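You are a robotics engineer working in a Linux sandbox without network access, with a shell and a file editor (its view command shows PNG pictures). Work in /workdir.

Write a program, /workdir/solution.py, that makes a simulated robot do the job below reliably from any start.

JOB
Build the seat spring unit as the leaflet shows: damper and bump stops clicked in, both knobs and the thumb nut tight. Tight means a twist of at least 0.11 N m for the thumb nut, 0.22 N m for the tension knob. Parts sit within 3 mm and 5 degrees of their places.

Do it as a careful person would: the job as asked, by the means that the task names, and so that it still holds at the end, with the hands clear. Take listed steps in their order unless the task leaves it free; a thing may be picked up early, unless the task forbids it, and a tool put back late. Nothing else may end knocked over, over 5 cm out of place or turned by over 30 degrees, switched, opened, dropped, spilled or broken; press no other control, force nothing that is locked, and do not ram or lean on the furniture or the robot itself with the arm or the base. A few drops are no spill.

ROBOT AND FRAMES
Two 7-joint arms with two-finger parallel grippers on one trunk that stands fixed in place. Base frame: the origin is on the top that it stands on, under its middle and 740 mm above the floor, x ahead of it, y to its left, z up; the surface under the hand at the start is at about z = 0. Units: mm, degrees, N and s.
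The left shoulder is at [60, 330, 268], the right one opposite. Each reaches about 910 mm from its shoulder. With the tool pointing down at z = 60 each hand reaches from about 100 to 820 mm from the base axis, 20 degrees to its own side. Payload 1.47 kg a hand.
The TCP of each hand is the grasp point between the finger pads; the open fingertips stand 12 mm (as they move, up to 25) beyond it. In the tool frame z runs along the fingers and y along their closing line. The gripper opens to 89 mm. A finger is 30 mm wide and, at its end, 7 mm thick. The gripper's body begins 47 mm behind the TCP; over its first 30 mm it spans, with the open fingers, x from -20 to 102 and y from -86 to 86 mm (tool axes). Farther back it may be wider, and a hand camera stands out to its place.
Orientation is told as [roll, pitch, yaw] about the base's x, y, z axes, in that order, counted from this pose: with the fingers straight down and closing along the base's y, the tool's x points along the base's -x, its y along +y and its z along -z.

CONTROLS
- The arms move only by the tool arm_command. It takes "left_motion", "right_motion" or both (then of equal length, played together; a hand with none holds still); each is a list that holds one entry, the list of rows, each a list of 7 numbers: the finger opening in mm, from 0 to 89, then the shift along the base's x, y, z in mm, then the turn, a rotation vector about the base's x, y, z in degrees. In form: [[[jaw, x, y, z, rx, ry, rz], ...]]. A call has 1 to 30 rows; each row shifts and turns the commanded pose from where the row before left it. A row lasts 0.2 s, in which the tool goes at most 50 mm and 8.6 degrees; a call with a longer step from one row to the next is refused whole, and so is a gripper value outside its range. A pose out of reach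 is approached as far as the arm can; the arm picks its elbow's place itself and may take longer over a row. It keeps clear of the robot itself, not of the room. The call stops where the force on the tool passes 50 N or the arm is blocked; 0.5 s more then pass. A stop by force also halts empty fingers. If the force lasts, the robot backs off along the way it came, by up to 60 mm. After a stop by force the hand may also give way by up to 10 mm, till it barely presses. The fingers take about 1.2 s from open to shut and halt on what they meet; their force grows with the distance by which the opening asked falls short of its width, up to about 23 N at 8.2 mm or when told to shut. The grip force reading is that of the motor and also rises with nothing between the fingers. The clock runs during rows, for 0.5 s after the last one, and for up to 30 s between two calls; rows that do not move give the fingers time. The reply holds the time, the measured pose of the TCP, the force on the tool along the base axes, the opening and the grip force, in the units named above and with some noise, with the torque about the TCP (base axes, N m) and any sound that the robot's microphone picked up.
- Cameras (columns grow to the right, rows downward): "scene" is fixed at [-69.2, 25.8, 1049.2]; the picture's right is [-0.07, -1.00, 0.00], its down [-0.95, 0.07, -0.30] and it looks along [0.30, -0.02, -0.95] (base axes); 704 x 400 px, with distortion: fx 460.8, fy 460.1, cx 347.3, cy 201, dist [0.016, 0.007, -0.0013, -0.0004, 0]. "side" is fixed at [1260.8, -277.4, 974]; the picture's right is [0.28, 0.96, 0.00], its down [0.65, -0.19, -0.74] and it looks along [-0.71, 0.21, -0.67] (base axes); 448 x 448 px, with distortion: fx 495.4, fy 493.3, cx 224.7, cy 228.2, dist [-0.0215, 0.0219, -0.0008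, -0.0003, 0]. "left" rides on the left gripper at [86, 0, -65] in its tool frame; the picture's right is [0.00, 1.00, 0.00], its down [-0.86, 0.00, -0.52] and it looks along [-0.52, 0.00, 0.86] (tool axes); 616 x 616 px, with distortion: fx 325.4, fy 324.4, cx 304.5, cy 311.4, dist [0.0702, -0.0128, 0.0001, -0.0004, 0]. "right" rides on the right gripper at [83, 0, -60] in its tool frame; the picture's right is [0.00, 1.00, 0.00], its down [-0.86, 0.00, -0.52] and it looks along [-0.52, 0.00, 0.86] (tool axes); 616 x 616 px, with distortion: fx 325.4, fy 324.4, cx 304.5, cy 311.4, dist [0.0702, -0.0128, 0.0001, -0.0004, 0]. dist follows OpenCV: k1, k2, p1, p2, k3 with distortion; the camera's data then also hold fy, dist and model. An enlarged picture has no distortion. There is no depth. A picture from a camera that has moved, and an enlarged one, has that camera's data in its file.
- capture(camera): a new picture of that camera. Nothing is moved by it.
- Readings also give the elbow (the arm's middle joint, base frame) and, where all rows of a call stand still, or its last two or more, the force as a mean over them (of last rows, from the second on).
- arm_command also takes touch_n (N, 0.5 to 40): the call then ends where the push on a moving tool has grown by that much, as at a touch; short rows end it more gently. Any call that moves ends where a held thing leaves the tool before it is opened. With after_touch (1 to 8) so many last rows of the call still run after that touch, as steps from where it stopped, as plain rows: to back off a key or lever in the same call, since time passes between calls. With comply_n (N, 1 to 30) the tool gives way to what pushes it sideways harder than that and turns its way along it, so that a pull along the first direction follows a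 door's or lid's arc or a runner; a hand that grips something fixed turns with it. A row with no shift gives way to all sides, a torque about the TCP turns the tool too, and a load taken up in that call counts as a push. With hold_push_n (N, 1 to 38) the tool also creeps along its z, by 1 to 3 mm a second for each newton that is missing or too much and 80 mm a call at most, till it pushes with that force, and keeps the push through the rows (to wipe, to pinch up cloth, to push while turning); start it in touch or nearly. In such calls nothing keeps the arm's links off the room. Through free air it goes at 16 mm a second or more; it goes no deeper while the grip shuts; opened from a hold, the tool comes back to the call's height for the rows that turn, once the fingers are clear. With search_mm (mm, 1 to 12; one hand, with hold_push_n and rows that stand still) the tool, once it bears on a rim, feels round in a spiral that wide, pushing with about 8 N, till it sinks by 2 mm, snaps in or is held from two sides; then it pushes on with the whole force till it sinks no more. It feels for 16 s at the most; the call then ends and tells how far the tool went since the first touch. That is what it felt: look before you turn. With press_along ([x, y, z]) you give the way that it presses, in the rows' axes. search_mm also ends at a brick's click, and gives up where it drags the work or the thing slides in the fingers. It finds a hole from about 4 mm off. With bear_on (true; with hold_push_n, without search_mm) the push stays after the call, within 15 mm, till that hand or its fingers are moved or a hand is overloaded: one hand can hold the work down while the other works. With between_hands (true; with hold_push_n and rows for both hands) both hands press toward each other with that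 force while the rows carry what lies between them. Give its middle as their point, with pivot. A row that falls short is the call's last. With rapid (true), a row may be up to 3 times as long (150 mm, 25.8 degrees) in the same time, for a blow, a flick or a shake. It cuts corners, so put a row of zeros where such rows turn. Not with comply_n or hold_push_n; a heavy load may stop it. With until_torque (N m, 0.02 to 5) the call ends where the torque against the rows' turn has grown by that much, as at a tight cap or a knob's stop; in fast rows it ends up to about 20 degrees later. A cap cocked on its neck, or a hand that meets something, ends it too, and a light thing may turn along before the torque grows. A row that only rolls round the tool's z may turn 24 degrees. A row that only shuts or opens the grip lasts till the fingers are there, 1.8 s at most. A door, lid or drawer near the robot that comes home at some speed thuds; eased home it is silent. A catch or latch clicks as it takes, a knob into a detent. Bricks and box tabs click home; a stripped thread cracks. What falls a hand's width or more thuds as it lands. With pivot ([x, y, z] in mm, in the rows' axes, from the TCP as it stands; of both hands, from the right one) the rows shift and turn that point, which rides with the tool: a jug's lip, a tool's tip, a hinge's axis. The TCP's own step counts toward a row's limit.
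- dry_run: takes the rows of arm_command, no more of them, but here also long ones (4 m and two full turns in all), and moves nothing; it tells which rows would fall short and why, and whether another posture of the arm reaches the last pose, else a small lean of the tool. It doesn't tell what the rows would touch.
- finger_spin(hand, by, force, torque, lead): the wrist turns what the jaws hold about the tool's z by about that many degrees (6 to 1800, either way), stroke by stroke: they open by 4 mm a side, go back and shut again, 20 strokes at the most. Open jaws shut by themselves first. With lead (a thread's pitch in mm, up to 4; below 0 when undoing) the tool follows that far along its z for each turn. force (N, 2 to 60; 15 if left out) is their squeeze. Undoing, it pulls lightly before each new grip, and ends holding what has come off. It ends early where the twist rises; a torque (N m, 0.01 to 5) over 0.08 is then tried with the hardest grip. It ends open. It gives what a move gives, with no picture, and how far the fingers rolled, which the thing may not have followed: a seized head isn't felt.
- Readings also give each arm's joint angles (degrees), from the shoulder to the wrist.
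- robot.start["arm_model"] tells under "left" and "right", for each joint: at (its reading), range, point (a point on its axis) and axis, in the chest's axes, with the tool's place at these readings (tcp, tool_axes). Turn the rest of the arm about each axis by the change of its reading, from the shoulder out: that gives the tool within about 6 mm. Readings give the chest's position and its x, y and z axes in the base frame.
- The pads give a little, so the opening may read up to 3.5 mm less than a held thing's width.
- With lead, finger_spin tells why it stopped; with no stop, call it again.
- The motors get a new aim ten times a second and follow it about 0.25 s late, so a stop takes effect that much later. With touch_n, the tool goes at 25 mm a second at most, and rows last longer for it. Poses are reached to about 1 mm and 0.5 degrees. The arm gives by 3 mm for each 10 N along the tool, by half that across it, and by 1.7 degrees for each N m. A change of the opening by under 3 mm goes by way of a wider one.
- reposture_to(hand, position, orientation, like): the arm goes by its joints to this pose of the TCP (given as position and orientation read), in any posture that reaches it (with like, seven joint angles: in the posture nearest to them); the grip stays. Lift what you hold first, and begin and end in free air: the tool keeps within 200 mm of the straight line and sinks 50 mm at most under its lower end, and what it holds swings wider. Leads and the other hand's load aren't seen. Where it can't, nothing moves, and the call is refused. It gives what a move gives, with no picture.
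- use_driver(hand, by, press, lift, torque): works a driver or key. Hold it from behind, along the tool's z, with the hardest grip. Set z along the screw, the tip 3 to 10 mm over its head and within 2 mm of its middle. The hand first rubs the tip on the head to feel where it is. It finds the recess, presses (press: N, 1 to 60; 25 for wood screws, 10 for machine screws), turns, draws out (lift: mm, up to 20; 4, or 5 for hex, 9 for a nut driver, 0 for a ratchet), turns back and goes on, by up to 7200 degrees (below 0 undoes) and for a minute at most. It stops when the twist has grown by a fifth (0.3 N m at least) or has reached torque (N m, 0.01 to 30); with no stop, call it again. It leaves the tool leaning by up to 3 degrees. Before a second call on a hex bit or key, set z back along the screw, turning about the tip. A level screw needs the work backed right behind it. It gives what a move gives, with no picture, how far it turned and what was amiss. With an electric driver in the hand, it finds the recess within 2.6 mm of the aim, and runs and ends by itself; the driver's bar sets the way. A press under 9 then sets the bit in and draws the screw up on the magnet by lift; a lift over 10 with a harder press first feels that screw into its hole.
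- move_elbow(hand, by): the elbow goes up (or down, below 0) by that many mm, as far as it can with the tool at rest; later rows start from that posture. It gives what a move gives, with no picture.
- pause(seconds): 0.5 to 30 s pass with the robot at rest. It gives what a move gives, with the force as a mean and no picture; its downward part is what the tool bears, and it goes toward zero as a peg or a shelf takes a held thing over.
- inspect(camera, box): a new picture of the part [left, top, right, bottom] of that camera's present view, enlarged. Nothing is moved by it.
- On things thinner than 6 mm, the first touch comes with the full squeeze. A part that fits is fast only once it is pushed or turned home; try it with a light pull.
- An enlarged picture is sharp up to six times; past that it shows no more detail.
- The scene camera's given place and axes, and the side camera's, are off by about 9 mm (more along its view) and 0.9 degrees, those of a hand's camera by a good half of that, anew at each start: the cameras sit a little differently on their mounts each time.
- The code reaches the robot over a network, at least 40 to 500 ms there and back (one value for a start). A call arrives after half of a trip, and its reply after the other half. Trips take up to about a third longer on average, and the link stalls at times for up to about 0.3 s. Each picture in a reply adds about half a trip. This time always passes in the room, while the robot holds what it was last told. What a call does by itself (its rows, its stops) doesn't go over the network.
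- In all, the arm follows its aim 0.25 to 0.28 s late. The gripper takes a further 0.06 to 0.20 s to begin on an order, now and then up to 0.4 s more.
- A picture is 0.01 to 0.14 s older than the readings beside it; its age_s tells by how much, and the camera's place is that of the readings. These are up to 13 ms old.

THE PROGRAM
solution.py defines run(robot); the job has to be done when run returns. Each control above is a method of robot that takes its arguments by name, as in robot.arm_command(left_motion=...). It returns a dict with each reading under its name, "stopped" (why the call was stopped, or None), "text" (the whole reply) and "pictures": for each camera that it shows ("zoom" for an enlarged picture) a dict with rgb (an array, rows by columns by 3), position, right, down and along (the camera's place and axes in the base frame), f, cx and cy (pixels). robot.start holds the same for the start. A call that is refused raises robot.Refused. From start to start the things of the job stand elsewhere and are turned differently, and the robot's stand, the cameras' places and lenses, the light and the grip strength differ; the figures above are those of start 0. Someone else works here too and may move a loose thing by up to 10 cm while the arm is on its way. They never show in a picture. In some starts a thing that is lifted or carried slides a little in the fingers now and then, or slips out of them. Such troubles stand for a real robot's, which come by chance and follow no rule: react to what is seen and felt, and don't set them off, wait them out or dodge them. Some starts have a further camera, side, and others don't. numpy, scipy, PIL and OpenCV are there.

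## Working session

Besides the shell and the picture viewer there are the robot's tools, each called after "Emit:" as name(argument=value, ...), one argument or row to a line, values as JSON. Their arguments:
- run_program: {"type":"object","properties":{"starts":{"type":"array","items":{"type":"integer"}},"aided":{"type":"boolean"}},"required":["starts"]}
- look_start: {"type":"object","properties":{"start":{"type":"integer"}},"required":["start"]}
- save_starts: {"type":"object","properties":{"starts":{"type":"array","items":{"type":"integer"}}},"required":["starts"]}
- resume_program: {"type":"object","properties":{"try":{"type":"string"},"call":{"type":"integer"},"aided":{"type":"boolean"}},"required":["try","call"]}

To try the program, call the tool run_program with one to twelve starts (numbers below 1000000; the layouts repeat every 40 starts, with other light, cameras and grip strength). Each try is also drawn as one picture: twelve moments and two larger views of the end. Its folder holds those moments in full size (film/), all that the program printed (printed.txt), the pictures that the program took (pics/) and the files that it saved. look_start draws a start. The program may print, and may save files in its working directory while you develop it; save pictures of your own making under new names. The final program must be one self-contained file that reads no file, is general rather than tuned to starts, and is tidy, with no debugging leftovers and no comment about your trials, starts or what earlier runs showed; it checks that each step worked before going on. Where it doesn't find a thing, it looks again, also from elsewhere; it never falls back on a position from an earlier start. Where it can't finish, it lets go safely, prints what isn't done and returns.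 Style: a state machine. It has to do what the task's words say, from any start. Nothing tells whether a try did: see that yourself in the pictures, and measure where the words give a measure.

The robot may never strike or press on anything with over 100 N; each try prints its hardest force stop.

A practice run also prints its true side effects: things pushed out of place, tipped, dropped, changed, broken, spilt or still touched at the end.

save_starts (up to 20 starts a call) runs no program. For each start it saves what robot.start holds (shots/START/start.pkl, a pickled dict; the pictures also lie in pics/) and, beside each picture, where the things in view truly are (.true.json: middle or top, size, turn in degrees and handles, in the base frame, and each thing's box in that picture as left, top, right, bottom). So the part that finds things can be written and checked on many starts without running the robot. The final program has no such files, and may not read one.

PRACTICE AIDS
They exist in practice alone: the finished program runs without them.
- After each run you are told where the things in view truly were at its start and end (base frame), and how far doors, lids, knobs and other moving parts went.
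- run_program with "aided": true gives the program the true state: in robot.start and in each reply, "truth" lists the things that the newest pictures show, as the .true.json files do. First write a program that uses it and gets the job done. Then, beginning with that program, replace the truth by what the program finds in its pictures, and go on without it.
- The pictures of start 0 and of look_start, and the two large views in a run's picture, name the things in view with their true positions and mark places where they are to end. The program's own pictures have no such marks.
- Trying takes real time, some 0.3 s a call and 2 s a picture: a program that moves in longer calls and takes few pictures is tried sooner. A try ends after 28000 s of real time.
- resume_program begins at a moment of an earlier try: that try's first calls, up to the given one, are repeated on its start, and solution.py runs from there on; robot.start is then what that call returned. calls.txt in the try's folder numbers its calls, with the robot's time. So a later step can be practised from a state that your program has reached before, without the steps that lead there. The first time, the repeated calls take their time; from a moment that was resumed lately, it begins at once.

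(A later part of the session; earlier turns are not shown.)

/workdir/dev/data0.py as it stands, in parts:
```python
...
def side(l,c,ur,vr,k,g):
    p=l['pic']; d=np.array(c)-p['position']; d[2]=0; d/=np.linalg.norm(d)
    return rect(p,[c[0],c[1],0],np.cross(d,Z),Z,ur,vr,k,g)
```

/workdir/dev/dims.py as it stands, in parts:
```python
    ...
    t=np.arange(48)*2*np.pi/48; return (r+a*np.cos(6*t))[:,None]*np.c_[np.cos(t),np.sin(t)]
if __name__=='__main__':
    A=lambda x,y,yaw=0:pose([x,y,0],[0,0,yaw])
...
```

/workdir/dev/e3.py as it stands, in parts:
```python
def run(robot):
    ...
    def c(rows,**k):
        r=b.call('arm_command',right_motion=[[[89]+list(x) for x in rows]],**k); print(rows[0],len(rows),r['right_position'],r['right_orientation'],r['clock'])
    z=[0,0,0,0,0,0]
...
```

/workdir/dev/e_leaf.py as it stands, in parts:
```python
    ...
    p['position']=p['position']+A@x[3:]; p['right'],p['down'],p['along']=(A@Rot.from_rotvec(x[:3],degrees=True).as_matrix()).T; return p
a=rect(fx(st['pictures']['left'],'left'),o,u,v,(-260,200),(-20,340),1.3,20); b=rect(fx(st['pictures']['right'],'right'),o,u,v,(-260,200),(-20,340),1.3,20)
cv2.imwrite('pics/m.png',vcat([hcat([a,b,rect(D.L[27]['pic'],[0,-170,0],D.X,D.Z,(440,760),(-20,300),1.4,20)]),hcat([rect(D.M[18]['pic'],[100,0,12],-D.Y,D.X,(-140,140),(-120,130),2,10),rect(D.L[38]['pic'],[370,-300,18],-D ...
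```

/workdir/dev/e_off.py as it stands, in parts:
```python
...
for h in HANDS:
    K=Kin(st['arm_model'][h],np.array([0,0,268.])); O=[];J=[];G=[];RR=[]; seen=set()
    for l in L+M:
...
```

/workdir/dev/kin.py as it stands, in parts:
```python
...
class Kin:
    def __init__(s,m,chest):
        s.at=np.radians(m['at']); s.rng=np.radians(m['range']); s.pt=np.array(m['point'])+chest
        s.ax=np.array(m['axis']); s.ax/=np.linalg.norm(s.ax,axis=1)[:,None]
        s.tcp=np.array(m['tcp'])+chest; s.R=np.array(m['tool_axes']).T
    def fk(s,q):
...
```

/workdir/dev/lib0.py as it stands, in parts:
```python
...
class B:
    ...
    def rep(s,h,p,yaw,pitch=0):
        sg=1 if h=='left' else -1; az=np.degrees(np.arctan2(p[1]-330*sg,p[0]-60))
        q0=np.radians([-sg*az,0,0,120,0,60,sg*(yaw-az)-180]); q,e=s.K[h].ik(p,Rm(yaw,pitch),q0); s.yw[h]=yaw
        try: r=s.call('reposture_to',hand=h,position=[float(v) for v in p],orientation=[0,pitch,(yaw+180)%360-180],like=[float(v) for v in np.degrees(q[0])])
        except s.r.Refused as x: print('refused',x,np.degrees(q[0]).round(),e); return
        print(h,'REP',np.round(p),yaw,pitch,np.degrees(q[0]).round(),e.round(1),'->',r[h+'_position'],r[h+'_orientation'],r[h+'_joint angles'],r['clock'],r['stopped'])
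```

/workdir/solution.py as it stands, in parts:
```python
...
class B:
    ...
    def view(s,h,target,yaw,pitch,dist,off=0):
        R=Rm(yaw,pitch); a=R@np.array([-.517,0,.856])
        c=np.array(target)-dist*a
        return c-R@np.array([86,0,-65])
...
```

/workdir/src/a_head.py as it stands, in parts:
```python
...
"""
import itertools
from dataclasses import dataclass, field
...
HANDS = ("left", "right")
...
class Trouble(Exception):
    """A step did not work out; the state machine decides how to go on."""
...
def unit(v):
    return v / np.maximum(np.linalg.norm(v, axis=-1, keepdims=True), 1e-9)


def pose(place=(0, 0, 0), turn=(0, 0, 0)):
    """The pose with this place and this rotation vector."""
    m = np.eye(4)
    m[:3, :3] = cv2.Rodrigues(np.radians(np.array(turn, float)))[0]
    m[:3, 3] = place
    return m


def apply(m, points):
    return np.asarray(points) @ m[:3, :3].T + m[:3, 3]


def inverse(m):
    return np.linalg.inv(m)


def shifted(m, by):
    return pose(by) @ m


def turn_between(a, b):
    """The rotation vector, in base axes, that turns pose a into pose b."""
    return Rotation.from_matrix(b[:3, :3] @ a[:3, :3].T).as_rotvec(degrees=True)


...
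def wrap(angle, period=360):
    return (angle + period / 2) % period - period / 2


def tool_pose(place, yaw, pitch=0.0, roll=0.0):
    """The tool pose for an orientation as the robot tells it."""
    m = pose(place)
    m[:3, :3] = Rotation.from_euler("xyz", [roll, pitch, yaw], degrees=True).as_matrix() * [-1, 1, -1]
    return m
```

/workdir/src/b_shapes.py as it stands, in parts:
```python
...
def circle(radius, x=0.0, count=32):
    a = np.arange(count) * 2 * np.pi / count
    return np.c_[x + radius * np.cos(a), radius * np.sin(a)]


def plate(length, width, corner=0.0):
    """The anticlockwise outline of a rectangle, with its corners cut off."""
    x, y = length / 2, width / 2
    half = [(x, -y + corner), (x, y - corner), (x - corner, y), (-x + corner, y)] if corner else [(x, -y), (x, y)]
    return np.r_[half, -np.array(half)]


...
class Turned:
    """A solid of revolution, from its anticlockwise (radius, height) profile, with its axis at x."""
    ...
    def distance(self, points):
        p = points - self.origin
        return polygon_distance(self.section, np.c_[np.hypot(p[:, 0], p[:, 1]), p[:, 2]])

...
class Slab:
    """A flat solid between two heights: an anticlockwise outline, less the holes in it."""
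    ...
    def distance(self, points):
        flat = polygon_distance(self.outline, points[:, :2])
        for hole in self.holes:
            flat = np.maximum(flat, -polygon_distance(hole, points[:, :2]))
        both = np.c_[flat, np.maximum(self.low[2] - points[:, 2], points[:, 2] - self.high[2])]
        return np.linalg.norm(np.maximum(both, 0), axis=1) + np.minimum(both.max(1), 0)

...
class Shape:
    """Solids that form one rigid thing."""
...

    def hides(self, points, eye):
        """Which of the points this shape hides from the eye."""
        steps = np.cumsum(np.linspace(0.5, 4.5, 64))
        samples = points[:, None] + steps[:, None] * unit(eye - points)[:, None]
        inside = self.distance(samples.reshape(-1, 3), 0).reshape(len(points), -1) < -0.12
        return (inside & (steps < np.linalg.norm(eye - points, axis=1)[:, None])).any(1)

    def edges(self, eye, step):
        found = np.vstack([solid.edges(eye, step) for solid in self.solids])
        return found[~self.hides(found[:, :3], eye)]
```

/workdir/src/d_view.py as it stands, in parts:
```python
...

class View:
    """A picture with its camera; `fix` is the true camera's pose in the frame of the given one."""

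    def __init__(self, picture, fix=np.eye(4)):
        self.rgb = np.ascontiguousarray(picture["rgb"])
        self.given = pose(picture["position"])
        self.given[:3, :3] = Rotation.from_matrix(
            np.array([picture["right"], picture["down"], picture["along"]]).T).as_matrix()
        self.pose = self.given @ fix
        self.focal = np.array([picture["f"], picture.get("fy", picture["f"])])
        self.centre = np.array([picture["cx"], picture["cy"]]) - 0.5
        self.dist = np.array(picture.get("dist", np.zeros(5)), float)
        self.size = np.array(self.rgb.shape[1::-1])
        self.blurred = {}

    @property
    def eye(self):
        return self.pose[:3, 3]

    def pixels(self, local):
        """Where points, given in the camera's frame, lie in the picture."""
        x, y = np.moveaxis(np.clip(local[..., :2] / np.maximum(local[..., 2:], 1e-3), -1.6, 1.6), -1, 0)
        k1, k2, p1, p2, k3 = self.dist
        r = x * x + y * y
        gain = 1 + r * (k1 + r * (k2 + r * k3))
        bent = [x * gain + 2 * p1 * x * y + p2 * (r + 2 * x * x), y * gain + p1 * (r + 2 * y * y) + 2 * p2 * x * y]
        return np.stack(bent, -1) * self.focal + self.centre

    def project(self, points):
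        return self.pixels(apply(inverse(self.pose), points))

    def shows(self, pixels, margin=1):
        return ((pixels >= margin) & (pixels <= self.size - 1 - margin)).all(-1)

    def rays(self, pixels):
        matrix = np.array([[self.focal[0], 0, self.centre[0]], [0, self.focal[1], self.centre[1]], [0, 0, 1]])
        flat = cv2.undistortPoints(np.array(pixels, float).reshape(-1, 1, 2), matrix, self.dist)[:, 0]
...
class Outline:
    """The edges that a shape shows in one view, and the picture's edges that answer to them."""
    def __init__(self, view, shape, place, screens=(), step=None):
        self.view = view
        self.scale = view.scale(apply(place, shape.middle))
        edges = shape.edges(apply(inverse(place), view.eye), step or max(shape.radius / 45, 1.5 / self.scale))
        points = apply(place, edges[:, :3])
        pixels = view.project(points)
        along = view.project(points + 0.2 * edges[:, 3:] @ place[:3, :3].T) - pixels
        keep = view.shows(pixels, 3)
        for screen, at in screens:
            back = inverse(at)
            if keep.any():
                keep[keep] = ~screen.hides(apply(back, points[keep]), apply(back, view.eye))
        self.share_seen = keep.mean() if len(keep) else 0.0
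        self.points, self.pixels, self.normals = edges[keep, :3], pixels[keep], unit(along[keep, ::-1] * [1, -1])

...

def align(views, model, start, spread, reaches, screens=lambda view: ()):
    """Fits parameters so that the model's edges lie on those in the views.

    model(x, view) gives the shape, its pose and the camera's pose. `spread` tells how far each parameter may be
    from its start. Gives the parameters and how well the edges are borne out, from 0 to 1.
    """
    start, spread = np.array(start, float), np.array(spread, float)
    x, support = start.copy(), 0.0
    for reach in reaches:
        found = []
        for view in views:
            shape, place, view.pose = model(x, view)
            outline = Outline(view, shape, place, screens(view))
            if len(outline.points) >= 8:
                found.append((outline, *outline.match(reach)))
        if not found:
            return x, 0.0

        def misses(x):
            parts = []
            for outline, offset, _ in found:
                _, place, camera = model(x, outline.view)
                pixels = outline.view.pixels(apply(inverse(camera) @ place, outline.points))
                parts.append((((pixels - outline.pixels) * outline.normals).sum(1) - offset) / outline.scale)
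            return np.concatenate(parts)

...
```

View /workdir/pics/m.png

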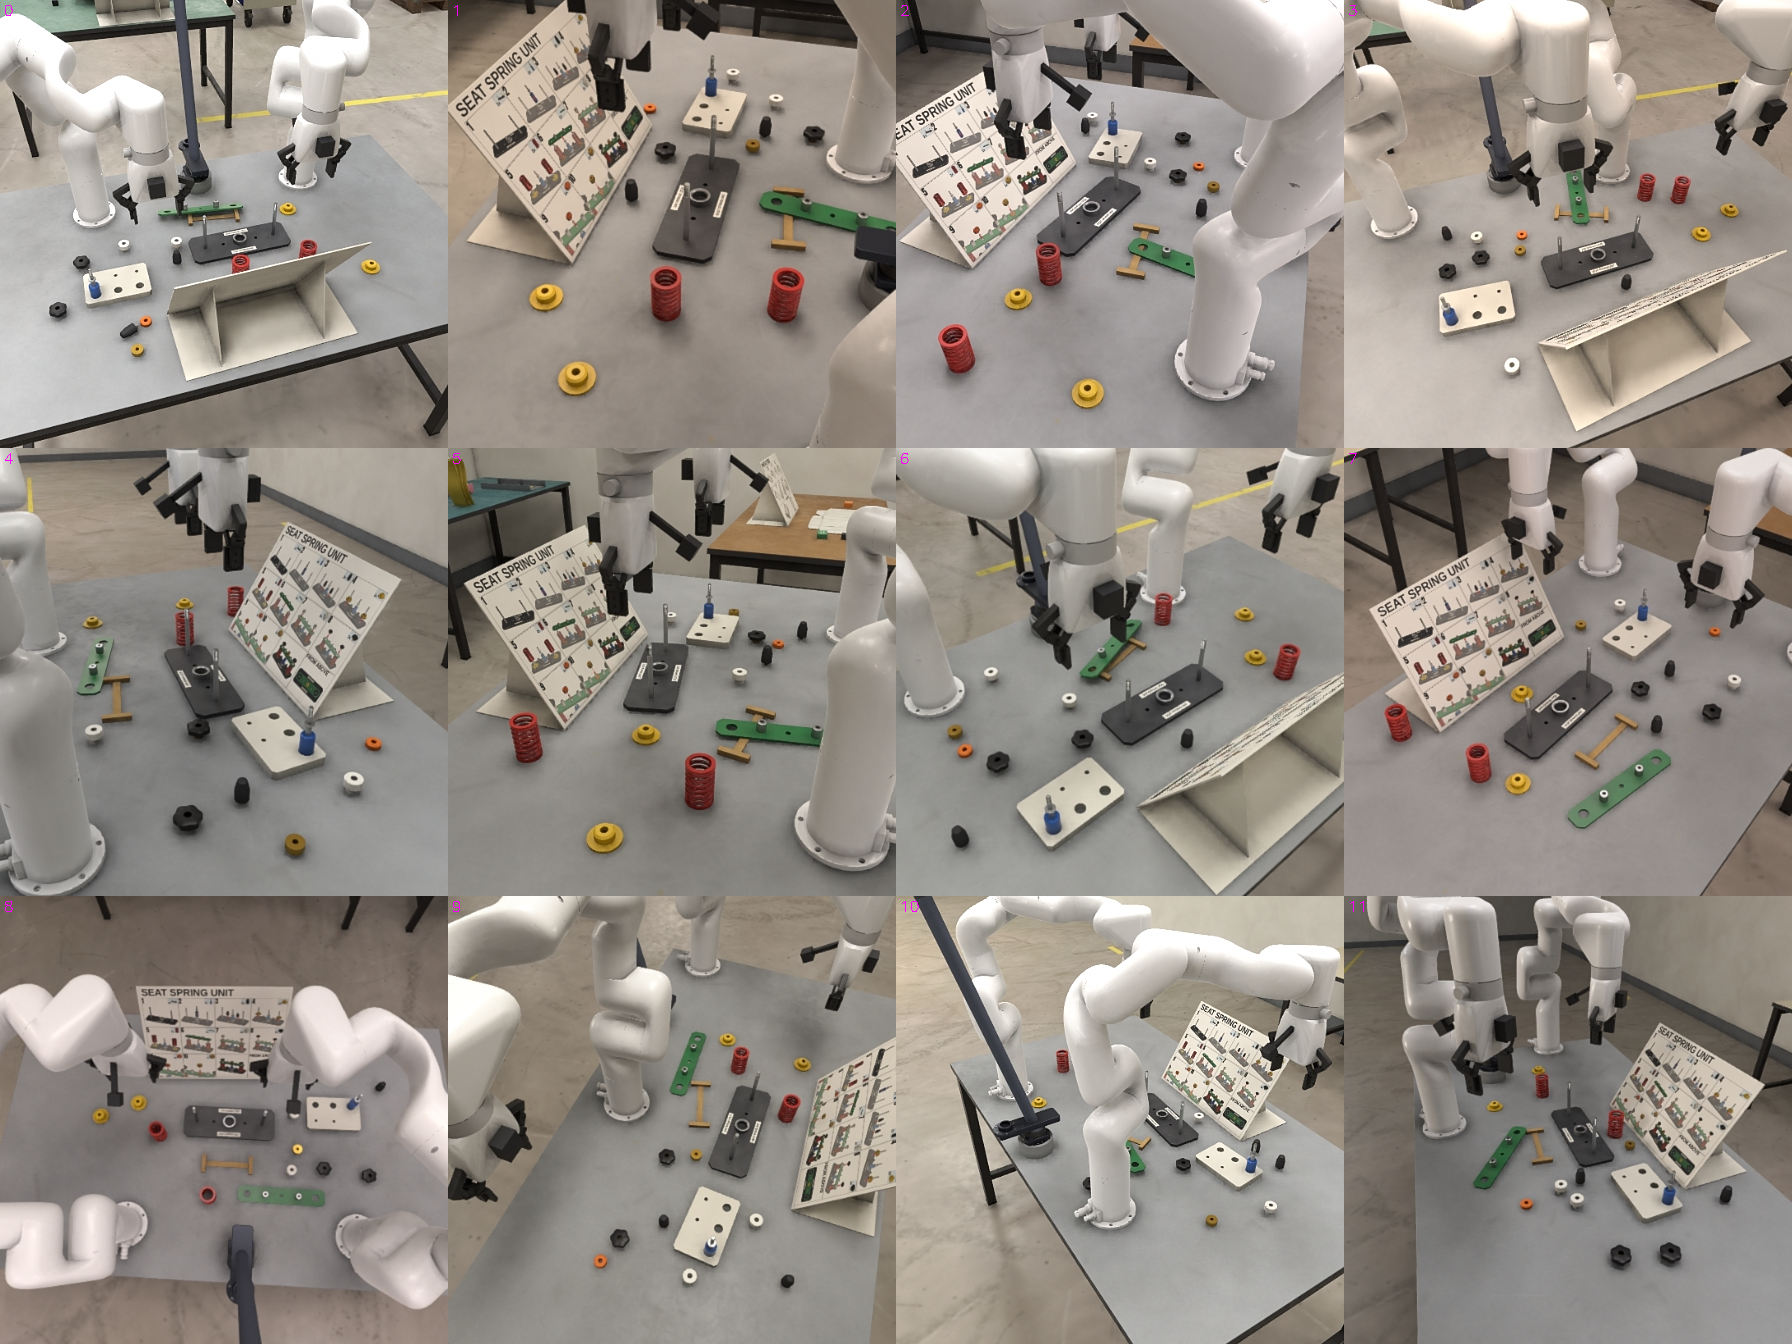

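```bash
cd /workdir && cat > src/c_parts.py <<'EOF'

# ---------------------------------------------------------------- the things of the job

PLATE_TOP, POST_X, POST_TOP, STOP_X = 12, 100, 127, 48
POST = [(0, PLATE_TOP), (5, PLATE_TOP), (5, POST_TOP - 1.5), (4, POST_TOP), (0, POST_TOP)]
BOSS = [(3.6, 6), (8.8, 6), (8.8, 24), (3.6, 24)]
STAR = circle(1, count=48) * (20.6 + 1.5 * np.cos(np.arange(48) * np.pi / 4))[:, None]

BASE = Shape(Slab(plate(280, 100, 12), 0, PLATE_TOP, [circle(4.5, STOP_X), circle(4.5, -STOP_X)]),
             Turned(POST, POST_X), Turned(POST, -POST_X),
             Turned([(13.5, PLATE_TOP), (19, PLATE_TOP), (19, 26), (15.5, 26), (13.5, 24)]))
RACK = Shape(Slab(plate(164, 104, 4), 0, 18))
REST = Shape(Slab([(-76, -28), (-62, -28), (-62, -8), (62, -8), (62, -28), (76, -28),
                   (76, 28), (62, 28), (62, 8), (-62, 8), (-62, 28), (-76, 28)], 0, 12))
BOARD = Shape(Slab(plate(420, 300), -3, 0))
BOARD_FOOT = Shape(Slab(plate(420, 190), 0, 3))
COLUMN = Shape(Turned([(0, 0), (64, 0), (64, 10), (48, 12), (50, 170), (75, 230), (75, 330), (0, 330)]))
CLAMP = Shape(Turned([(0, 0), (50, 0), (50, 70), (85, 70), (85, 120), (0, 120)]))
POLE = Shape(Turned([(0, 0), (25, 0), (25, 1200), (0, 1200)]))

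SHAPES = dict(
    damper=Shape(Turned([(0, 0), (12, 0), (13, 1), (13, 52), (10, 55), (5, 55), (5, 74), (9, 74), (9, 77), (4, 77),
                         (4, 109), (3, 110), (0, 110)])),
    stop=Shape(Turned([(0, 0), (3.8, 0), (3.8, 8), (12, 8), (12, 28.5), (8, 45), (6, 47), (0, 47)])),
    cup=Shape(Turned([(5.6, 0), (25, 0), (25, 5), (15, 5), (15, 16), (12, 19), (5.6, 19)])),
    spring=Shape(Turned([(16, 0), (22, 0), (22, 72), (16, 72)])),
    bracket=Shape(Slab(plate(256, 48, 10), 0, 6, [circle(10.4, POST_X), circle(10.4, -POST_X), circle(4.6)]),
                  Turned(BOSS, STOP_X), Turned(BOSS, -STOP_X)),
    bush=Shape(Turned([(5.5, 0), (10, 0), (10, 14), (15, 14), (15, 26.5), (13.5, 28), (5.5, 28)])),
    knob=Shape(Turned([(5.8, 0), (10, 0), (10, 11), (5.8, 11)]), Slab(STAR, 11, 21),
               Turned([(5.8, 21), (18, 21), (15, 23), (5.8, 23)])),
    buffer=Shape(Turned([(4.5, 0), (12, 0), (14, 2), (14, 10), (12, 12), (4.5, 12)])),
    nut=Shape(Turned([(4.3, 0), (9, 0), (9, 5), (14, 5), (14, 17), (4.3, 17)])))


@dataclass(eq=False)
class Thing:
    name: str
    shape: Shape
    pose: np.ndarray

    @property
    def middle(self):
        return apply(self.pose, self.shape.middle)


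def clearance(things, centres, radii, limit=30):
    """For each set of spheres, how far it keeps from the things; it is not worked out beyond the limit."""
    points, reach = centres.reshape(-1, 3), limit + radii.max()
    gap = np.full(len(points), reach)
    for thing in things:
        corners = apply(thing.pose, thing.shape.corners)
        near = np.flatnonzero(((points > corners.min(0) - reach) & (points < corners.max(0) + reach)).all(1))
        if len(near):
            gap[near] = np.minimum(gap[near], thing.shape.distance(apply(inverse(thing.pose), points[near]), reach))
    return np.minimum((gap.reshape(centres.shape[:-1]) - radii).min(-1), limit)

EOF
cat > src/e_arm.py <<'EOF'

# ---------------------------------------------------------------- the arms

WIDE = 89
MOUNT = np.array([[0, -0.856, -0.517, 85], [1, 0, 0, 0], [0, -0.517, 0.856, -62], [0, 0, 0, 1]])


def finger_tip(width):
    """How far the fingertips stand beyond the TCP at this opening."""
    return np.sqrt(55 ** 2 - (width / 2 - 9.5) ** 2) - 30


def finger_spheres(width):
    """Spheres (x, y, z, radius) that fill the fingers, in the tool's frame."""
    tip, half = finger_tip(width), width / 2
    one = [(x, half + 3.5, tip - back, 3.5) for x in (-12, -6, 0, 6, 12) for back in (3, 8)]
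    one += [(x, half + 7, tip - back, 7) for x in (-9, 0, 9) for back in (17, 26, 35)]
    return np.r_[one, np.multiply(one, [1, -1, 1, 1])]


def hand_spheres(width):
    """Spheres that fill the hand behind the fingers, with its camera."""
    knuckle = [np.interp(width, (0, 45, WIDE), column) for column in ((53, 73, 88), (-38, -51, -70))]
    link = np.linspace((width / 2 + 11, finger_tip(width) - 44), np.subtract(knuckle, (12, 0)), 3)
    link = np.r_[link, np.linspace(link[-1], (40, -100), 3)[1:]]
    spheres = [(x, side * y, z, 12) for x in (-6, 6) for side in (-1, 1) for y, z in link]
    spheres += [(x, y, -57, 10) for x in (-11, 0, 11) for y in (-28, -14, 0, 14, 28)]
    spheres += [(0, y, z, r) for y in (-24, 0, 24) for z, r in ((-80, 26), (-110, 31), (-140, 36))]
    spheres += [(0, 0, -175, 44), (-44, 0, -95, 19), (-44, 0, -112, 19), (95, 0, -78, 30), (70, 0, -104, 14),
                (50, 0, -120, 14)]
    return np.array(spheres)


def placed(poses, spheres):
    """The centres of the spheres for each of the poses."""
    return np.einsum("nij,kj->nki", poses[:, :3, :3], spheres[:, :3]) + poses[:, None, :3, 3]


class Chain:
    """The kinematics of one arm, worked out for many postures at once; joint angles are in radians."""

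    def __init__(self, model, chest, side):
        self.side, self.rest, self.limits = side, np.radians(model["at"]), np.radians(model["range"])
        self.points, self.axes = apply(chest, model["point"]), unit(np.array(model["axis"])) @ chest[:3, :3].T
        self.tool = pose(apply(chest, model["tcp"]))
        self.tool[:3, :3] = chest[:3, :3] @ Rotation.from_matrix(np.transpose(model["tool_axes"])).as_matrix()
        self.shoulder = self.points[1]

    def forward(self, joints):
        """The tool's poses, and a point and the axis of each joint."""
        frames, points, axes = np.tile(np.eye(4), (len(joints), 1, 1)), [], []
        for point, axis, angle in zip(self.points, self.axes, (joints - self.rest).T[..., None, None]):
            cross = np.cross(np.eye(3), axis)
            points.append(frames[:, :3, :3] @ point + frames[:, :3, 3])
            axes.append(frames[:, :3, :3] @ axis)
            frames[:, :3, :3] = frames[:, :3, :3] @ (
                np.eye(3) + np.sin(angle) * cross + (1 - np.cos(angle)) * (cross @ cross))
            frames[:, :3, 3] = points[-1] - frames[:, :3, :3] @ point
        return frames @ self.tool, np.stack(points, 1), np.stack(axes, 1)

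    def solve(self, poses, seed=None):
        """Postures with the elbow up for the tool poses, and whether each is reached with room to spare."""
        if seed is None:
            out = poses[:, :3, 3] - 200 * poses[:, :3, 2] - self.shoulder
            azimuth = np.arctan2(out[:, 1], out[:, 0])
            yaw = np.arctan2(poses[:, 1, 1] * 0 - poses[:, 1, 0] - poses[:, 0, 1], poses[:, 1, 1] - poses[:, 0, 0])
            seed = np.tile(np.radians([0, 0, 0, 110, 0, 70, 0.0]), (len(poses), 1))
            seed[:, 0] = -self.side * azimuth
            seed[:, 6] = wrap(self.side * (yaw - azimuth) - np.pi, 2 * np.pi)
        joints = np.array(np.broadcast_to(seed, (len(poses), 7)))
        miss, busy = np.zeros(len(poses)), np.arange(len(poses))
        for _ in range(25):
            tools, points, axes = self.forward(joints[busy])
            turn = Rotation.from_matrix(poses[busy, :3, :3] @ tools[:, :3, :3].transpose(0, 2, 1)).as_rotvec()
            error = np.c_[(poses[busy, :3, 3] - tools[:, :3, 3]) / 300, turn, -0.03 * joints[busy, 2]]
            slopes = np.concatenate([np.cross(axes, tools[:, None, :3, 3] - points) / 300, axes,
                                     np.zeros((len(busy), 7, 1)) + 0.03 * np.eye(7)[:, 2:3]], 2)
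            step = np.linalg.solve(slopes @ slopes.transpose(0, 2, 1) + 2e-4 * np.eye(7), slopes @ error[..., None])
            size = abs(step).max(1)
            joints[busy] = np.clip(joints[busy] + step[..., 0] * np.minimum(1, 0.4 / (size + 1e-9)), *self.limits.T)
            miss[busy] = 300 * np.linalg.norm(error[:, :6], axis=1)
            busy = busy[size[:, 0] > 1e-3]
            if not len(busy):
                break
        spare = np.degrees(np.minimum(joints - self.limits[:, 0], self.limits[:, 1] - joints)).min(1)
        return joints, (miss < 1) & (spare > 8) & (self.stretch(joints) < 641)

    def stretch(self, joints):
        """The distance of the wrist from the shoulder."""
        return np.linalg.norm(self.forward(joints)[1][:, 5] - self.shoulder, axis=1)

    def spheres(self, joints):
        """The centres and radii of spheres that fill the arm from the elbow to the hand."""
        tools, points, axes = self.forward(joints)
        elbow, wrist, flange = points[:, 3], points[:, 5], tools[:, :3, 3] - 225 * tools[:, :3, 2]
        forearm = [elbow + share * (wrist - elbow) for share in (0.25, 0.5, 0.75)]
        return np.stack([elbow, *forearm, wrist, flange], 1), np.array([75, 70, 62, 62, 66, 52.0])


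class Arm:
    """One arm with its hand and camera. It moves clear of the things that it is told of."""

    def __init__(self, robot, name, things):
        start = robot.start
        chest = pose(start["chest position"])
        chest[:3, :3] = np.transpose(start["chest axes"])
        self.robot, self.name, self.things, self.side = robot, name, things, 1 if name == "left" else -1
        self.chain = Chain(start["arm_model"][name], chest, self.side)
        self.other, self.load, self.hold, self.fix, self.jaw = None, None, None, np.eye(4), WIDE
        self.read(start)
        self.aim = self.pose

    def read(self, reply):
        roll, pitch, yaw = reply[f"{self.name}_orientation"]
        self.pose = tool_pose(reply[f"{self.name}_position"], yaw, pitch, roll)
        self.joints = np.radians(reply[f"{self.name}_joint angles"])
        self.width, self.force = reply[f"{self.name}_width"], np.array(reply[f"{self.name}_ft_force"])
        self.text, self.stopped = reply["text"], reply["stopped"]
        if self.load:
            self.load.pose = self.pose @ self.hold

    def call(self, control, **arguments):
        try:
            self.read(getattr(self.robot, control)(**arguments))
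        except self.robot.Refused as refusal:
            raise Trouble(f"{control} was refused: {refusal}") from refusal

    # Moving

    def rows(self, goal, step=40, turn=7):
        """Rows that take the aim straight to the goal."""
        shift, rotation = goal[:3, 3] - self.aim[:3, 3], turn_between(self.aim, goal)
        count = int(np.ceil(max(np.linalg.norm(shift) / step, np.linalg.norm(rotation) / turn, 1e-6)))
        return [[float(self.jaw), *(shift / count).tolist(), *(rotation / count).tolist()]] * count

    def still(self, count):
        return [[float(self.jaw)] + [0.0] * 6] * count

    def play(self, rows, **options):
        """Plays the rows; tells whether they all ran."""
        for first in range(0, len(rows), 30):
            self.call("arm_command", **{f"{self.name}_motion": [rows[first:first + 30]]}, **options)
            if self.stopped:
                break
        return not self.stopped

    def glide(self, goal, step=40, **options):
        """Goes straight to the goal; tells whether it got there without a stop."""
        arrived = self.play(self.rows(goal, step) + self.still(1), **options)
        self.aim = goal if arrived and np.linalg.norm(goal[:3, 3] - self.pose[:3, 3]) < 4 else self.pose
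        return arrived

    def grip(self, jaw):
        self.jaw = jaw
        self.play(self.still(2))

    def room(self, joints, jaw=None, skip=(), hold=None, shape=None):
        """For each posture, how far the arm, the hand and what it holds keep from everything else."""
        jaw = self.jaw if jaw is None else jaw
        things = [thing for thing in self.things if thing is not self.load and thing not in skip]
        tools, hand = self.chain.forward(joints)[0], hand_spheres(jaw)
        groups = [(placed(tools, spheres), spheres[:, 3]) for spheres in (finger_spheres(jaw), hand)]
        if hold is not None:
            groups.append((placed(tools @ hold, shape.spheres), shape.spheres[:, 3]))
        gap = np.min([np.minimum(clearance(things, centres, radii), (centres[..., 2] - radii).min(1) + 28)
                      for centres, radii in groups], 0)
        links = self.chain.spheres(joints)
        gap = np.minimum(gap, clearance([t for t in things if t.name != f"{self.name} column"], *links))
        centres, radii = np.concatenate([groups[1][0], links[0]], 1), np.r_[hand[:, 3], links[1]]
        for centre, radius in zip(*self.other.outline()):
            gap = np.minimum(gap, (np.linalg.norm(centres - centre, axis=2) - radii).min(1) - radius)
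        return gap

    def outline(self):
        """A few spheres round this arm as it stands."""
        centres, radii = self.chain.spheres(self.joints[None])
        more = [(centres[0, 0] + self.chain.shoulder) / 2, *apply(self.pose, [(0, 0, -30), (25, 0, -110)])]
        return np.r_[centres[0], more], np.r_[radii, 80, 70, 95]

    def raised(self, joints, level):
        """A posture near the given one with the TCP at least at this level, or None."""
        tool = self.chain.forward(joints[None])[0][0]
        if tool[2, 3] >= level:
            return joints
        out = (tool[:3, 3] - self.chain.shoulder) * [1, 1, 0]
        pulls = (0, -60, -120, -180) if np.linalg.norm(out) > 260 else (120, 180, 60, 0)
        tries = np.array([shifted(tool, pull * unit(out) + (level - tool[2, 3]) * Z) for pull in pulls])
        postures, fine = self.chain.solve(tries, joints)
        return postures[fine.argmax()] if fine.any() else None

    def route(self, goal):
        """Postures that lead clear of everything to the goal posture, as low as may be."""
        load = dict(hold=self.hold, shape=self.load.shape) if self.load else {}
        for level in (0, 170, 230, 300, 370, 430):
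            stops = [self.joints, self.raised(self.joints, level), self.raised(goal, level), goal]
            if any(stop is None for stop in stops):
                continue
            hops, path = [], []
            for a, b in itertools.pairwise(stops):
                sweep = np.degrees(abs(b - a)) * [1, 1, 1, 1, 0.6, 0.6, 0.4]
                hops += list(np.linspace(a, b, int(np.ceil(sweep.max() / 60)) + 1)[1:])
                path += list(np.linspace(a, b, int(sweep.max() / 1.5) + 2))
            path = np.array(path)
            gap, tools = self.room(path, **load), self.chain.forward(path)[0]
            gone = np.r_[0, np.cumsum(np.linalg.norm(np.diff(placed(tools, np.array([[80, 0, 0]]))[:, 0], axis=0), axis=1))]
            need = np.minimum(np.minimum(gap[0] + 0.15 * gone, gap[-1] + 0.15 * (gone[-1] - gone)) - 2, 22)
            floor = np.minimum(np.minimum(tools[0, 2, 3] + 0.4 * gone, tools[-1, 2, 3] + 0.4 * (gone[-1] - gone)) - 12, 140)
            if (gap >= need).all() and (tools[:, 2, 3] >= floor).all():
                return hops
        raise Trouble(f"no free way for the {self.name} arm")

    def swing(self, goal, joints=None):
        """Goes to the goal through free air, by way of the joints."""
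        if joints is None:
            (joints,), (fine,) = self.chain.solve(goal[None])
            if not fine:
                raise Trouble(f"out of the {self.name} arm's reach")
        hops = self.route(joints)
        for k, hop in enumerate(hops):
            tool = goal if k == len(hops) - 1 else self.chain.forward(hop[None])[0][0]
            angles = Rotation.from_matrix(tool[:3, :3] * [-1, 1, -1]).as_euler("xyz", degrees=True)
            self.call("reposture_to", hand=self.name, position=tool[:3, 3].tolist(), orientation=angles.tolist(),
                      like=np.degrees(hop).tolist())
            self.aim = self.pose if self.stopped else tool
            if self.stopped:
                raise Trouble(f"the {self.name} arm was stopped: {self.stopped}")

    def around(self, azimuth, reach, height, pitch=0.0):
        """A tool pose told from the shoulder, with the azimuth counted toward the arm's own side."""
        place = self.chain.shoulder * [1, 1, 0] + apply(pose(turn=self.side * azimuth * Z), [reach, 0, height])
        return tool_pose(place, self.side * (azimuth + 90) + 180 * (azimuth < 0), pitch)

    # Looking

    def look(self, point=None, size=None):
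        """A picture from the hand's camera; with a point, an enlarged one of so many mm round it."""
        if point is None:
            picture = self.robot.capture(camera=self.name)["pictures"][self.name]
        else:
            whole = self.robot.start["pictures"][self.name]
            local = apply(inverse(self.pose @ MOUNT @ self.fix), point)
            middle = local[:2] / local[2] * whole["f"] + [whole["cx"], whole["cy"]]
            width = len(whole["rgb"])
            half = np.clip(size / 2 / local[2] * whole["f"], width / 12, width / 2)
            middle = np.clip(middle, half, width - half)
            box = np.round(np.r_[middle - half, middle + half]).astype(int).tolist()
            picture = self.robot.inspect(camera=self.name, box=box)["pictures"]["zoom"]
        return View(picture, self)

EOF
ls runs/005_start0/pics | head -12; cat runs/005_start0/pics/001_zoom.json; grep -n "zoom" -m2 -A0 runs/005_start0/printed.txt | head
```

```text
000_left.json
000_left.png
000_right.json
000_right.png
000_scene.json
000_scene.png
000_side.json
000_side.png
007_zoom.json
007_zoom.png
008_left.json
008_left.pngcat: runs/005_start0/pics/001_zoom.json: No such file or directory
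```

```bash
cd /workdir && python - <<'EOF'
import pickle
for f in('a_head','b_shapes','d_view'): exec(open(f'/workdir/src/{f}.py').read())
np.set_printoptions(precision=3,suppress=True,linewidth=200)
for i in range(0,40,3):
    s=pickle.load(open(f'shots/{i}/start.pkl','rb'))
    for h in HANDS:
        o=s[h+'_orientation']; T=tool_pose(s[h+'_position'],o[2],o[1],o[0]); p=s['pictures'][h]; c=inverse(T)@View(p).given
        print(i,h,o,c[:3,3].round(1),c[:3,2],p['f'],p['cx'],p['cy'],p['rgb'].shape,s['pictures']['scene']['position'])
EOF
cat runs/005_start0/pics/007_zoom.json;  cat runs/005_start0/pics/008_left.json
```

```text
0 left [0.0, 0.0, 0.0] [ 86.1  -0.8 -65.4] [-0.517 -0.001  0.856] 325.4 304.5 311.4 (616, 616, 3) [ -69.2   25.8 1049.2]
0 right [0.0, 0.0, 0.0] [ 82.8  -0.4 -59.9] [-0.517 -0.001  0.856] 325.4 304.5 311.4 (616, 616, 3) [ -69.2   25.8 1049.2]
3 left [0.0, 0.0, 0.0] [ 86.3  -0.5 -65.3] [-0.517 -0.001  0.856] 325.4 304.5 311.4 (616, 616, 3) [ 110.7  -46.  1046.3]
3 right [0.0, 0.0, 0.0] [ 86.1  -0.8 -65. ] [-0.517 -0.001  0.856] 325.4 304.5 311.4 (616, 616, 3) [ 110.7  -46.  1046.3]
6 left [0.0, 0.0, 0.0] [ 87.4   0.2 -65.5] [-0.517 -0.001  0.856] 325.4 304.5 311.4 (616, 616, 3) [ -61.3  169.6 1044.6]
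6 right [0.0, 0.0, 0.0] [ 87.4  -0.2 -65.4] [-0.517 -0.001  0.856] 325.4 304.5 311.4 (616, 616, 3) [ -61.3  169.6 1044.6]
9 left [0.0, 0.0, 0.0] [ 85.6  -0.2 -65.2] [-0.518 -0.     0.856] 325.4 304.5 311.4 (616, 616, 3) [  75.7 -114.8 1032.7]
9 right [0.0, 0.0, 0.0] [ 85.6   0.  -65. ] [-0.517 -0.     0.856] 325.4 304.5 311.4 (616, 616, 3) [  75.7 -114.8 1032.7]
12 left [0.0, 0.0, -0.1] [ 84.9   0.1 -65.6] [-0.516 -0.     0.857] 325.4 304.5 311.4 (616, 616, 3) [ 263.   348.9 1041.1]
12 right [0.0, 0.0, 0.0] [ 85.2   0.6 -65.1] [-0.516 -0.001  0.856] 325.4 304.5 311.4 (616, 616, 3) [ 263.   348.9 1041.1]
15 left [0.0, 0.0, 0.0] [ 85.9  -0.7 -65.5] [-0.516 -0.001  0.857] 325.4 304.5 311.4 (616, 616, 3) [   5.6 -104.9 1125.4]
15 right [0.0, 0.0, 0.0] [ 85.3  -1.  -65.2] [-0.516 -0.001  0.857] 325.4 304.5 311.4 (616, 616, 3) [   5.6 -104.9 1125.4]
18 left [0.0, 0.0, 0.0] [ 86.3   0.6 -65.6] [-0.518  0.001  0.856] 325.4 304.5 311.4 (616, 616, 3) [ -35.6 -477.  1371.7]
18 right [0.0, 0.0, 0.0] [ 86.3   0.9 -65.3] [-0.518  0.001  0.856] 325.4 304.5 311.4 (616, 616, 3) [ -35.6 -477.  1371.7]
21 left [0.0, 0.0, 0.0] [ 87.4   0.1 -65.7] [-0.518 -0.002  0.855] 325.4 304.5 311.4 (616, 616, 3) [  68.6  268.9 1082. ]
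21 right [0.0, 0.0, 0.0] [ 87.5   0.3 -65.5] [-0.518 -0.002  0.856] 325.4 304.5 311.4 (616, 616, 3) [  68.6  268.9 1082. ]
24 left [0.0, 0.0, 0.0] [ 87.    0.5 -65.2] [-0.516 -0.     0.856] 325.4 304.5 311.4 (616, 616, 3) [-133.   159.9 1439.2]
24 right [0.0, 0.0, 0.0] [ 86.8   0.5 -65. ] [-0.516 -0.     0.856] 325.4 304.5 311.4 (616, 616, 3) [-133.   159.9 1439.2]
27 left [0.0, 0.0, 0.0] [ 87.4   0.  -65.6] [-0.517  0.001  0.856] 325.4 304.5 311.4 (616, 616, 3) [ -36.8  -55.1 1087.2]
27 right [-0.1, -0.1, -0.1] [ 87.1  -0.5 -65.2] [-0.516  0.001  0.856] 325.4 304.5 311.4 (616, 616, 3) [ -36.8  -55.1 1087.2]
30 left [0.0, 0.0, 0.0] [ 86.1  -0.6 -65.2] [-0.517 -0.001  0.856] 325.4 304.5 311.4 (616, 616, 3) [  62.2  -28.9 1068.5]
30 right [0.0, 0.0, 0.0] [ 85.9  -0.8 -64.9] [-0.517 -0.001  0.856] 325.4 304.5 311.4 (616, 616, 3) [  62.2  -28.9 1068.5]
33 left [0.0, 0.0, 0.0] [ 86.4   0.9 -65.2] [-0.517  0.001  0.856] 325.4 304.5 311.4 (616, 616, 3) [ -56.2  -93.3 1068.6]
33 right [0.0, 0.0, 0.0] [ 86.6   0.7 -64.7] [-0.517  0.001  0.856] 325.4 304.5 311.4 (616, 616, 3) [ -56.2  -93.3 1068.6]
36 left [0.0, 0.0, 0.0] [ 86.8  -1.  -65.7] [-0.517  0.     0.856] 325.4 304.5 311.4 (616, 616, 3) [  34.    42.8 1068.6]
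36 right [0.0, 0.0, 0.0] [ 87.   -1.1 -65.1] [-0.517 -0.     0.856] 325.4 304.5 311.4 (616, 616, 3) [  34.    42.8 1068.6]
39 left [0.0, 0.0, -0.1] [ 87.1  -0.7 -65.4] [-0.516  0.001  0.857] 325.4 304.5 311.4 (616, 616, 3) [ 794.5  267.6 1042.7]
39 right [0.0, 0.0, 0.0] [ 87.   -0.3 -64.9] [-0.516 -0.001  0.856] 325.4 304.5 311.4 (616, 616, 3) [ 794.5  267.6 1042.7]
{"position": [146.9, 51.2, 276.3], "right": [0.0, 1.0, 0.0023], "down": [0.8531, -0.0013, 0.5218], "along": [0.5218, 0.0019, -0.8531], "f": 1421.7, "cx": 312.2, "cy": 316.1, "age_s": 0.019}{"position": [146.9, 51.2, 276.4], "right": [0.0001, 1.0, 0.0021], "down": [0.853, -0.0012, 0.522], "along": [0.522, 0.0017, -0.853], "f": 325.4, "cx": 304.5, "cy": 311.4, "fy": 324.4, "dist": [0.0702, -0.0128, 0.0001, -0.0004, 0], "model": "radial", "age_s": 0.045}
```

```bash
cd /workdir && python - <<'EOF'
import re
p='src/d_view.py'; s=open(p).read()
old=s[s.index('class View:'):s.index('    def pixels(self, local):')]
new='''class View:
    """A picture from an arm's camera, with the tool's pose at that moment."""

    def __init__(self, picture, arm):
        self.rgb, self.arm, self.tool = np.ascontiguousarray(picture["rgb"]), arm, arm.pose
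        self.hand = np.r_[finger_spheres(arm.width), hand_spheres(arm.width)[:-3]]
        self.focal = np.array([picture["f"], picture.get("fy", picture["f"])])
        self.centre = np.array([picture["cx"], picture["cy"]]) - 0.5
        self.dist = np.array(picture.get("dist", np.zeros(5)), float)
        self.size = np.array(self.rgb.shape[1::-1])
        self.blurred = {}

    @property
    def pose(self):
        return self.tool @ self.arm.mount

    @property
    def eye(self):
        return self.pose[:3, 3]

    def behind_hand(self, points):
        """Which of the points the hand hides."""
        eye = self.arm.mount[:3, 3]
        sight, centres = apply(inverse(self.tool), points) - eye, self.hand[:, :3] - eye
        far = np.linalg.norm(sight, axis=1)[:, None]
        along = np.clip(sight @ centres.T / far, 0, far)
        return ((centres ** 2).sum(1) - 2 * along * (sight @ centres.T) / far + along ** 2 < self.hand[:, 3] ** 2).any(1)

'''
s=s.replace(old,new)
s=s.replace('''        keep = view.shows(pixels, 3)
        for screen, at in screens:
            back = inverse(at)
            if keep.any():
                keep[keep] = ~screen.hides(apply(back, points[keep]), apply(back, view.eye))
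''','''        keep = view.shows(pixels, 3) & ~view.behind_hand(points)
        for screen in screens:
            keep[keep] = ~screen.hides(points[keep], view.eye)
''')
s=s.replace('''def align(views, model, start, spread, reaches, screens=lambda view: ()):
    """Fits parameters so that the model's edges lie on those in the views.

    model(x, view) gives the shape, its pose and the camera's pose. `spread` tells how far each parameter may be
    from its start. Gives the parameters and how well the edges are borne out, from 0 to 1.
    """
    start, spread = np.array(start, float), np.array(spread, float)
''','''def align(views, shape, model, spread, reaches, screens=(), start=0.0):
    """Fits parameters so that the shape's edges lie on those in the views.

    model(x, view) gives the shape's pose. `spread` tells how far each parameter may be from its start. Gives the
    parameters and how well the edges are borne out, from 0 to 1.
    """
    spread = np.array(spread, float)
    start = start + 0 * spread
''')
s=s.replace('''            shape, place, view.pose = model(x, view)
            outline = Outline(view, shape, place, screens(view))
''','''            outline = Outline(view, shape, model(x, view), screens)
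''')
s=s.replace('''                _, place, camera = model(x, outline.view)
                pixels = outline.view.pixels(apply(inverse(camera) @ place, outline.points))
''','''                pixels = outline.view.project(apply(model(x, outline.view), outline.points))
''')
open(p,'w').write(s)

p='src/b_shapes.py'; s=open(p).read()
old=s[s.index('    def hides(self, points, eye):'):]
new='''    def hides(self, points, eye):
        """Which of the points this shape hides from the eye."""
        way, far = unit(eye - points) + 1e-9, np.linalg.norm(eye - points, axis=1)
        hidden = np.zeros(len(points), bool)
        for solid in self.solids:
            bounds = (np.array([solid.low, solid.high])[:, None] - points) / way
            enter, leave = np.maximum(bounds.min(0).max(1), 0), np.minimum(bounds.max(0).min(1), far)
            near = np.flatnonzero((leave > enter) & ~hidden)
            if len(near):
                steps = enter[near, None] + (leave - enter)[near, None] * np.linspace(0.12, 0.98, 16) ** 2
                samples = points[near, None] + steps[..., None] * way[near, None]
                hidden[near] = (solid.distance(samples.reshape(-1, 3)).reshape(len(near), -1) < -0.12).any(1)
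        return hidden

    def edges(self, eye, step):
        found = np.vstack([solid.edges(eye, step) for solid in self.solids])
        return found[~self.hides(found[:, :3], eye)]

    @functools.cached_property
    def spheres(self):
        """Small spheres (x, y, z, radius) along the shape's rims and flanks."""
        eyes = 1000 * np.array([(1, 0, 1), (-1, 0, -1), (0, 1, 1), (0, -1, -1)])
        points = np.vstack([solid.edges(eye, 4)[:, :3] for solid in self.solids for eye in eyes])
        points = points[np.unique(np.round(points / (self.radius / 12 + 5)), axis=0, return_index=True)[1]]
        return np.c_[points, np.full(len(points), 0.5)]

'''
s=s.replace(old,new); open(p,'w').write(s)
p='src/a_head.py'; s=open(p).read(); s=s.replace('import itertools','import functools\nimport itertools'); open(p,'w').write(s)
p='src/c_parts.py'; s=open(p).read()
s=s.replace('''        return apply(self.pose, self.shape.middle)
''','''        return apply(self.pose, self.shape.middle)

    def hides(self, points, eye):
        back = inverse(self.pose)
        return self.shape.hides(apply(back, points), apply(back, eye))
''')
s=s.replace('POLE = Shape(Turned([(0, 0), (25, 0), (25, 1200), (0, 1200)]))','POLE = Shape(Turned([(0, 0), (35, 0), (35, 1200), (0, 1200)], -20))')
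open(p,'w').write(s)
p='src/e_arm.py'; s=open(p).read()
s=s.replace("MOUNT = np.array([[0, -0.856, -0.517, 85], [1, 0, 0, 0], [0, -0.517, 0.856, -62], [0, 0, 0, 1]])\n","")
s=s.replace("        self.other, self.load, self.hold, self.fix, self.jaw = None, None, None, np.eye(4), WIDE\n        self.read(start)\n        self.aim = self.pose\n",
'''        self.other, self.load, self.hold, self.jaw = None, None, None, WIDE
        self.read(start)
        picture = start["pictures"][name]
        camera = pose(picture["position"])
        camera[:3, :3] = Rotation.from_matrix(np.transpose([picture[k] for k in ("right", "down", "along")])).as_matrix()
        self.aim, self.mount = self.pose, inverse(self.pose) @ camera
''')
s=s.replace("inverse(self.pose @ MOUNT @ self.fix)","inverse(self.pose @ self.mount)")
s=s.replace("poses[:, 1, 1] * 0 - poses[:, 1, 0]","-poses[:, 1, 0]")
s=s.replace("self.side * (azimuth + 90) + 180 * (azimuth < 0)","self.side * (azimuth + 90)")
open(p,'w').write(s)
EOF
cat > dev/rec.py <<'EOF'

# ---- development recorder
import pickle as _pk, time as _tm, traceback as _tb
np.set_printoptions(precision=1, suppress=True, linewidth=200)
class _Rec:
    def __init__(s, robot):
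        s._r, s.Refused, s.start, s.log = robot, robot.Refused, robot.start, []
        s._add('start', {}, robot.start)
    def _add(s, name, k, r):
        r = dict(r)
        if 'pictures' in r: r['pictures'] = {c: {a: b for a, b in p.items() if a != 'rgb'} for c, p in r['pictures'].items()}
        s.log.append((name, k, r))
    def __getattr__(s, name):
        def f(**k):
            try: r = getattr(s._r, name)(**k)
            except s.Refused as e:
                s.log.append((name, k, {'refused': str(e)})); raise
            s._add(name, k, r); return r
        return f
_run = run
def run(robot):
    global REC
    REC = rec = _Rec(robot); t = _tm.time()
    try: _run(rec)
    except Exception: print(_tb.format_exc())
    finally:
        _pk.dump(rec.log, open('log.pkl', 'wb')); print('calls', len(rec.log), 'real', round(_tm.time() - t), 'cpu', round(_tm.process_time()), 'began', _tm.strftime('%H:%M:%S', _tm.gmtime(t)))
EOF
cat > dev/x_survey.py <<'EOF'

def make_arms(robot):
    things = [Thing("clamp", CLAMP, pose()), Thing("pole", POLE, pose())]
    arms = [Arm(robot, name, things) for name in HANDS]
    for arm, other in zip(arms, arms[::-1]):
        arm.other = other
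        things.append(Thing(f"{arm.name} column", COLUMN, pose(arm.chain.shoulder * [1, 1, 0])))
    return arms

def run(robot):
    arms = make_arms(robot)
    for arm in arms:
        arm.glide(shifted(arm.pose, max(0, 380 - arm.pose[2, 3]) * Z))
    for arm in arms:
        arm.swing(arm.around(60, 450, 390, 15))
    for arm in arms:
        arm.look()
        for az in (25, -10, -45):
            arm.swing(arm.around(az, 470, 390, 15)); arm.look()
        arm.swing(arm.around(75, 330, 400))
EOF
cat > dev/build.sh <<'EOF'
#!/bin/bash
# build.sh [extra dev files]: with arguments adds the recorder
cd /workdir
if [ $# = 0 ]; then cat src/*.py > solution.py; else cat src/*.py "$@" dev/rec.py > solution.py; fi
python -m py_compile solution.py
EOF
chmod +x dev/build.sh; dev/build.sh dev/x_survey.py
cat > dev/fake.py <<'EOF'
import pickle,sys,time,glob
for f in sorted(glob.glob('/workdir/src/*.py')): exec(open(f).read())
np.set_printoptions(precision=1,suppress=True,linewidth=200)
class Fake:
    class Refused(Exception): pass
    def __init__(s,n):
        s.start=pickle.load(open(f'/workdir/shots/{n}/start.pkl','rb')); s.r=dict(s.start); s.n=0; s.verbose=True
        s.ch={h:Chain(s.start['arm_model'][h],pose([0,0,268]),1 if h=='left' else -1) for h in HANDS}
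    def put(s,h,q):
        T=s.ch[h].forward(q[None])[0][0]; s.r=dict(s.r); s.r[h+'_joint angles']=np.degrees(q); s.r[h+'_position']=T[:3,3]
        s.r[h+'_orientation']=Rotation.from_matrix(T[:3,:3]*[-1,1,-1]).as_euler('xyz',degrees=True); s.n+=1; return s.r
    def reposture_to(s,hand,position,orientation,like):
        if s.verbose: print(hand,np.array(position),np.array(orientation),np.array(like))
        return s.put(hand,np.radians(like))
    def arm_command(s,**k):
        for h in HANDS:
            if h+'_motion' in k:
                o=s.r[h+'_orientation']; T=tool_pose(s.r[h+'_position'],o[2],o[1],o[0])
                for r in k[h+'_motion'][0]: T[:3,3]+=r[1:4]; T[:3,:3]=pose(turn=r[4:])[:3,:3]@T[:3,:3]
                s.put(h,s.ch[h].solve(T[None],np.radians(s.r[h+'_joint angles']))[0][0]); s.r[h+'_width']=r[0]
        return s.r
    def capture(s,camera): return s.start
if __name__=='__main__':
    exec(open(sys.argv[1]).read())
    for n in sys.argv[2:]:
        t=time.time(); run(Fake(n)); print(time.time()-t)
EOF
python dev/fake.py dev/x_survey.py 0
```

```text
left [461.8 463.7 384.2] [-3.7  6.5 74.9] [ -22.7   -9.1   -0.   101.2    7.4   88.9 -127.8]
left [285.1 719.8 390. ] [  0.  15. 150.] [-68.1  -3.6  -0.   95.3  14.8  90.5 -98.3]
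right [ 458.  -465.4  384.5] [  3.8   6.5 -74.9] [ -23.1   -9.6   -0.   101.7    7.4   89.  -128.2]
right [ 284.9 -719.6  390. ] [   0.   15. -150.] [-68.1  -3.6  -0.   95.3  14.8  90.5 -98.3]
left [486.  528.7 390. ] [ -0.  15. 115.] [-32.8   0.4  -0.   90.8  14.9  90.9 -97.8]
left [522.9 248.5 390. ] [ 0. 15. 80.] [  2.2   0.4  -0.   90.8  14.9  90.9 -97.8]
left [392.4  -2.3 390. ] [ 0. 15. 45.] [ 37.2   0.4  -0.   90.8  14.9  90.9 -97.8]
left [446.6 428.3 401.2] [  0.5   7.5 104.8] [-18.9 -13.1  -0.  102.4   7.4  91.8 -93.9]
left [145.5 648.8 400. ] [  0.   0. 165.] [-75.  -26.7  -0.  114.    0.   92.7 -90. ]
right [ 485.9 -528.5  390. ] [   0.   15. -115.] [-32.7   0.3  -0.   90.9  14.9  90.9 -97.8]
right [ 522.8 -248.3  390. ] [  0.  15. -80.] [  2.3   0.3  -0.   90.9  14.9  90.9 -97.8]
right [392.3   2.4 390. ] [  0.  15. -45.] [ 37.3   0.3  -0.   90.9  14.9  90.9 -97.8]
right [ 446.5 -428.1  401.2] [  -0.5    7.5 -104.8] [-18.9 -13.2  -0.  102.4   7.4  91.8 -93.9]
right [ 145.3 -648.7  400. ] [   0.    0. -165.] [-75.  -26.7   0.  114.   -0.   92.7 -90. ]
0.1240088939666748
```

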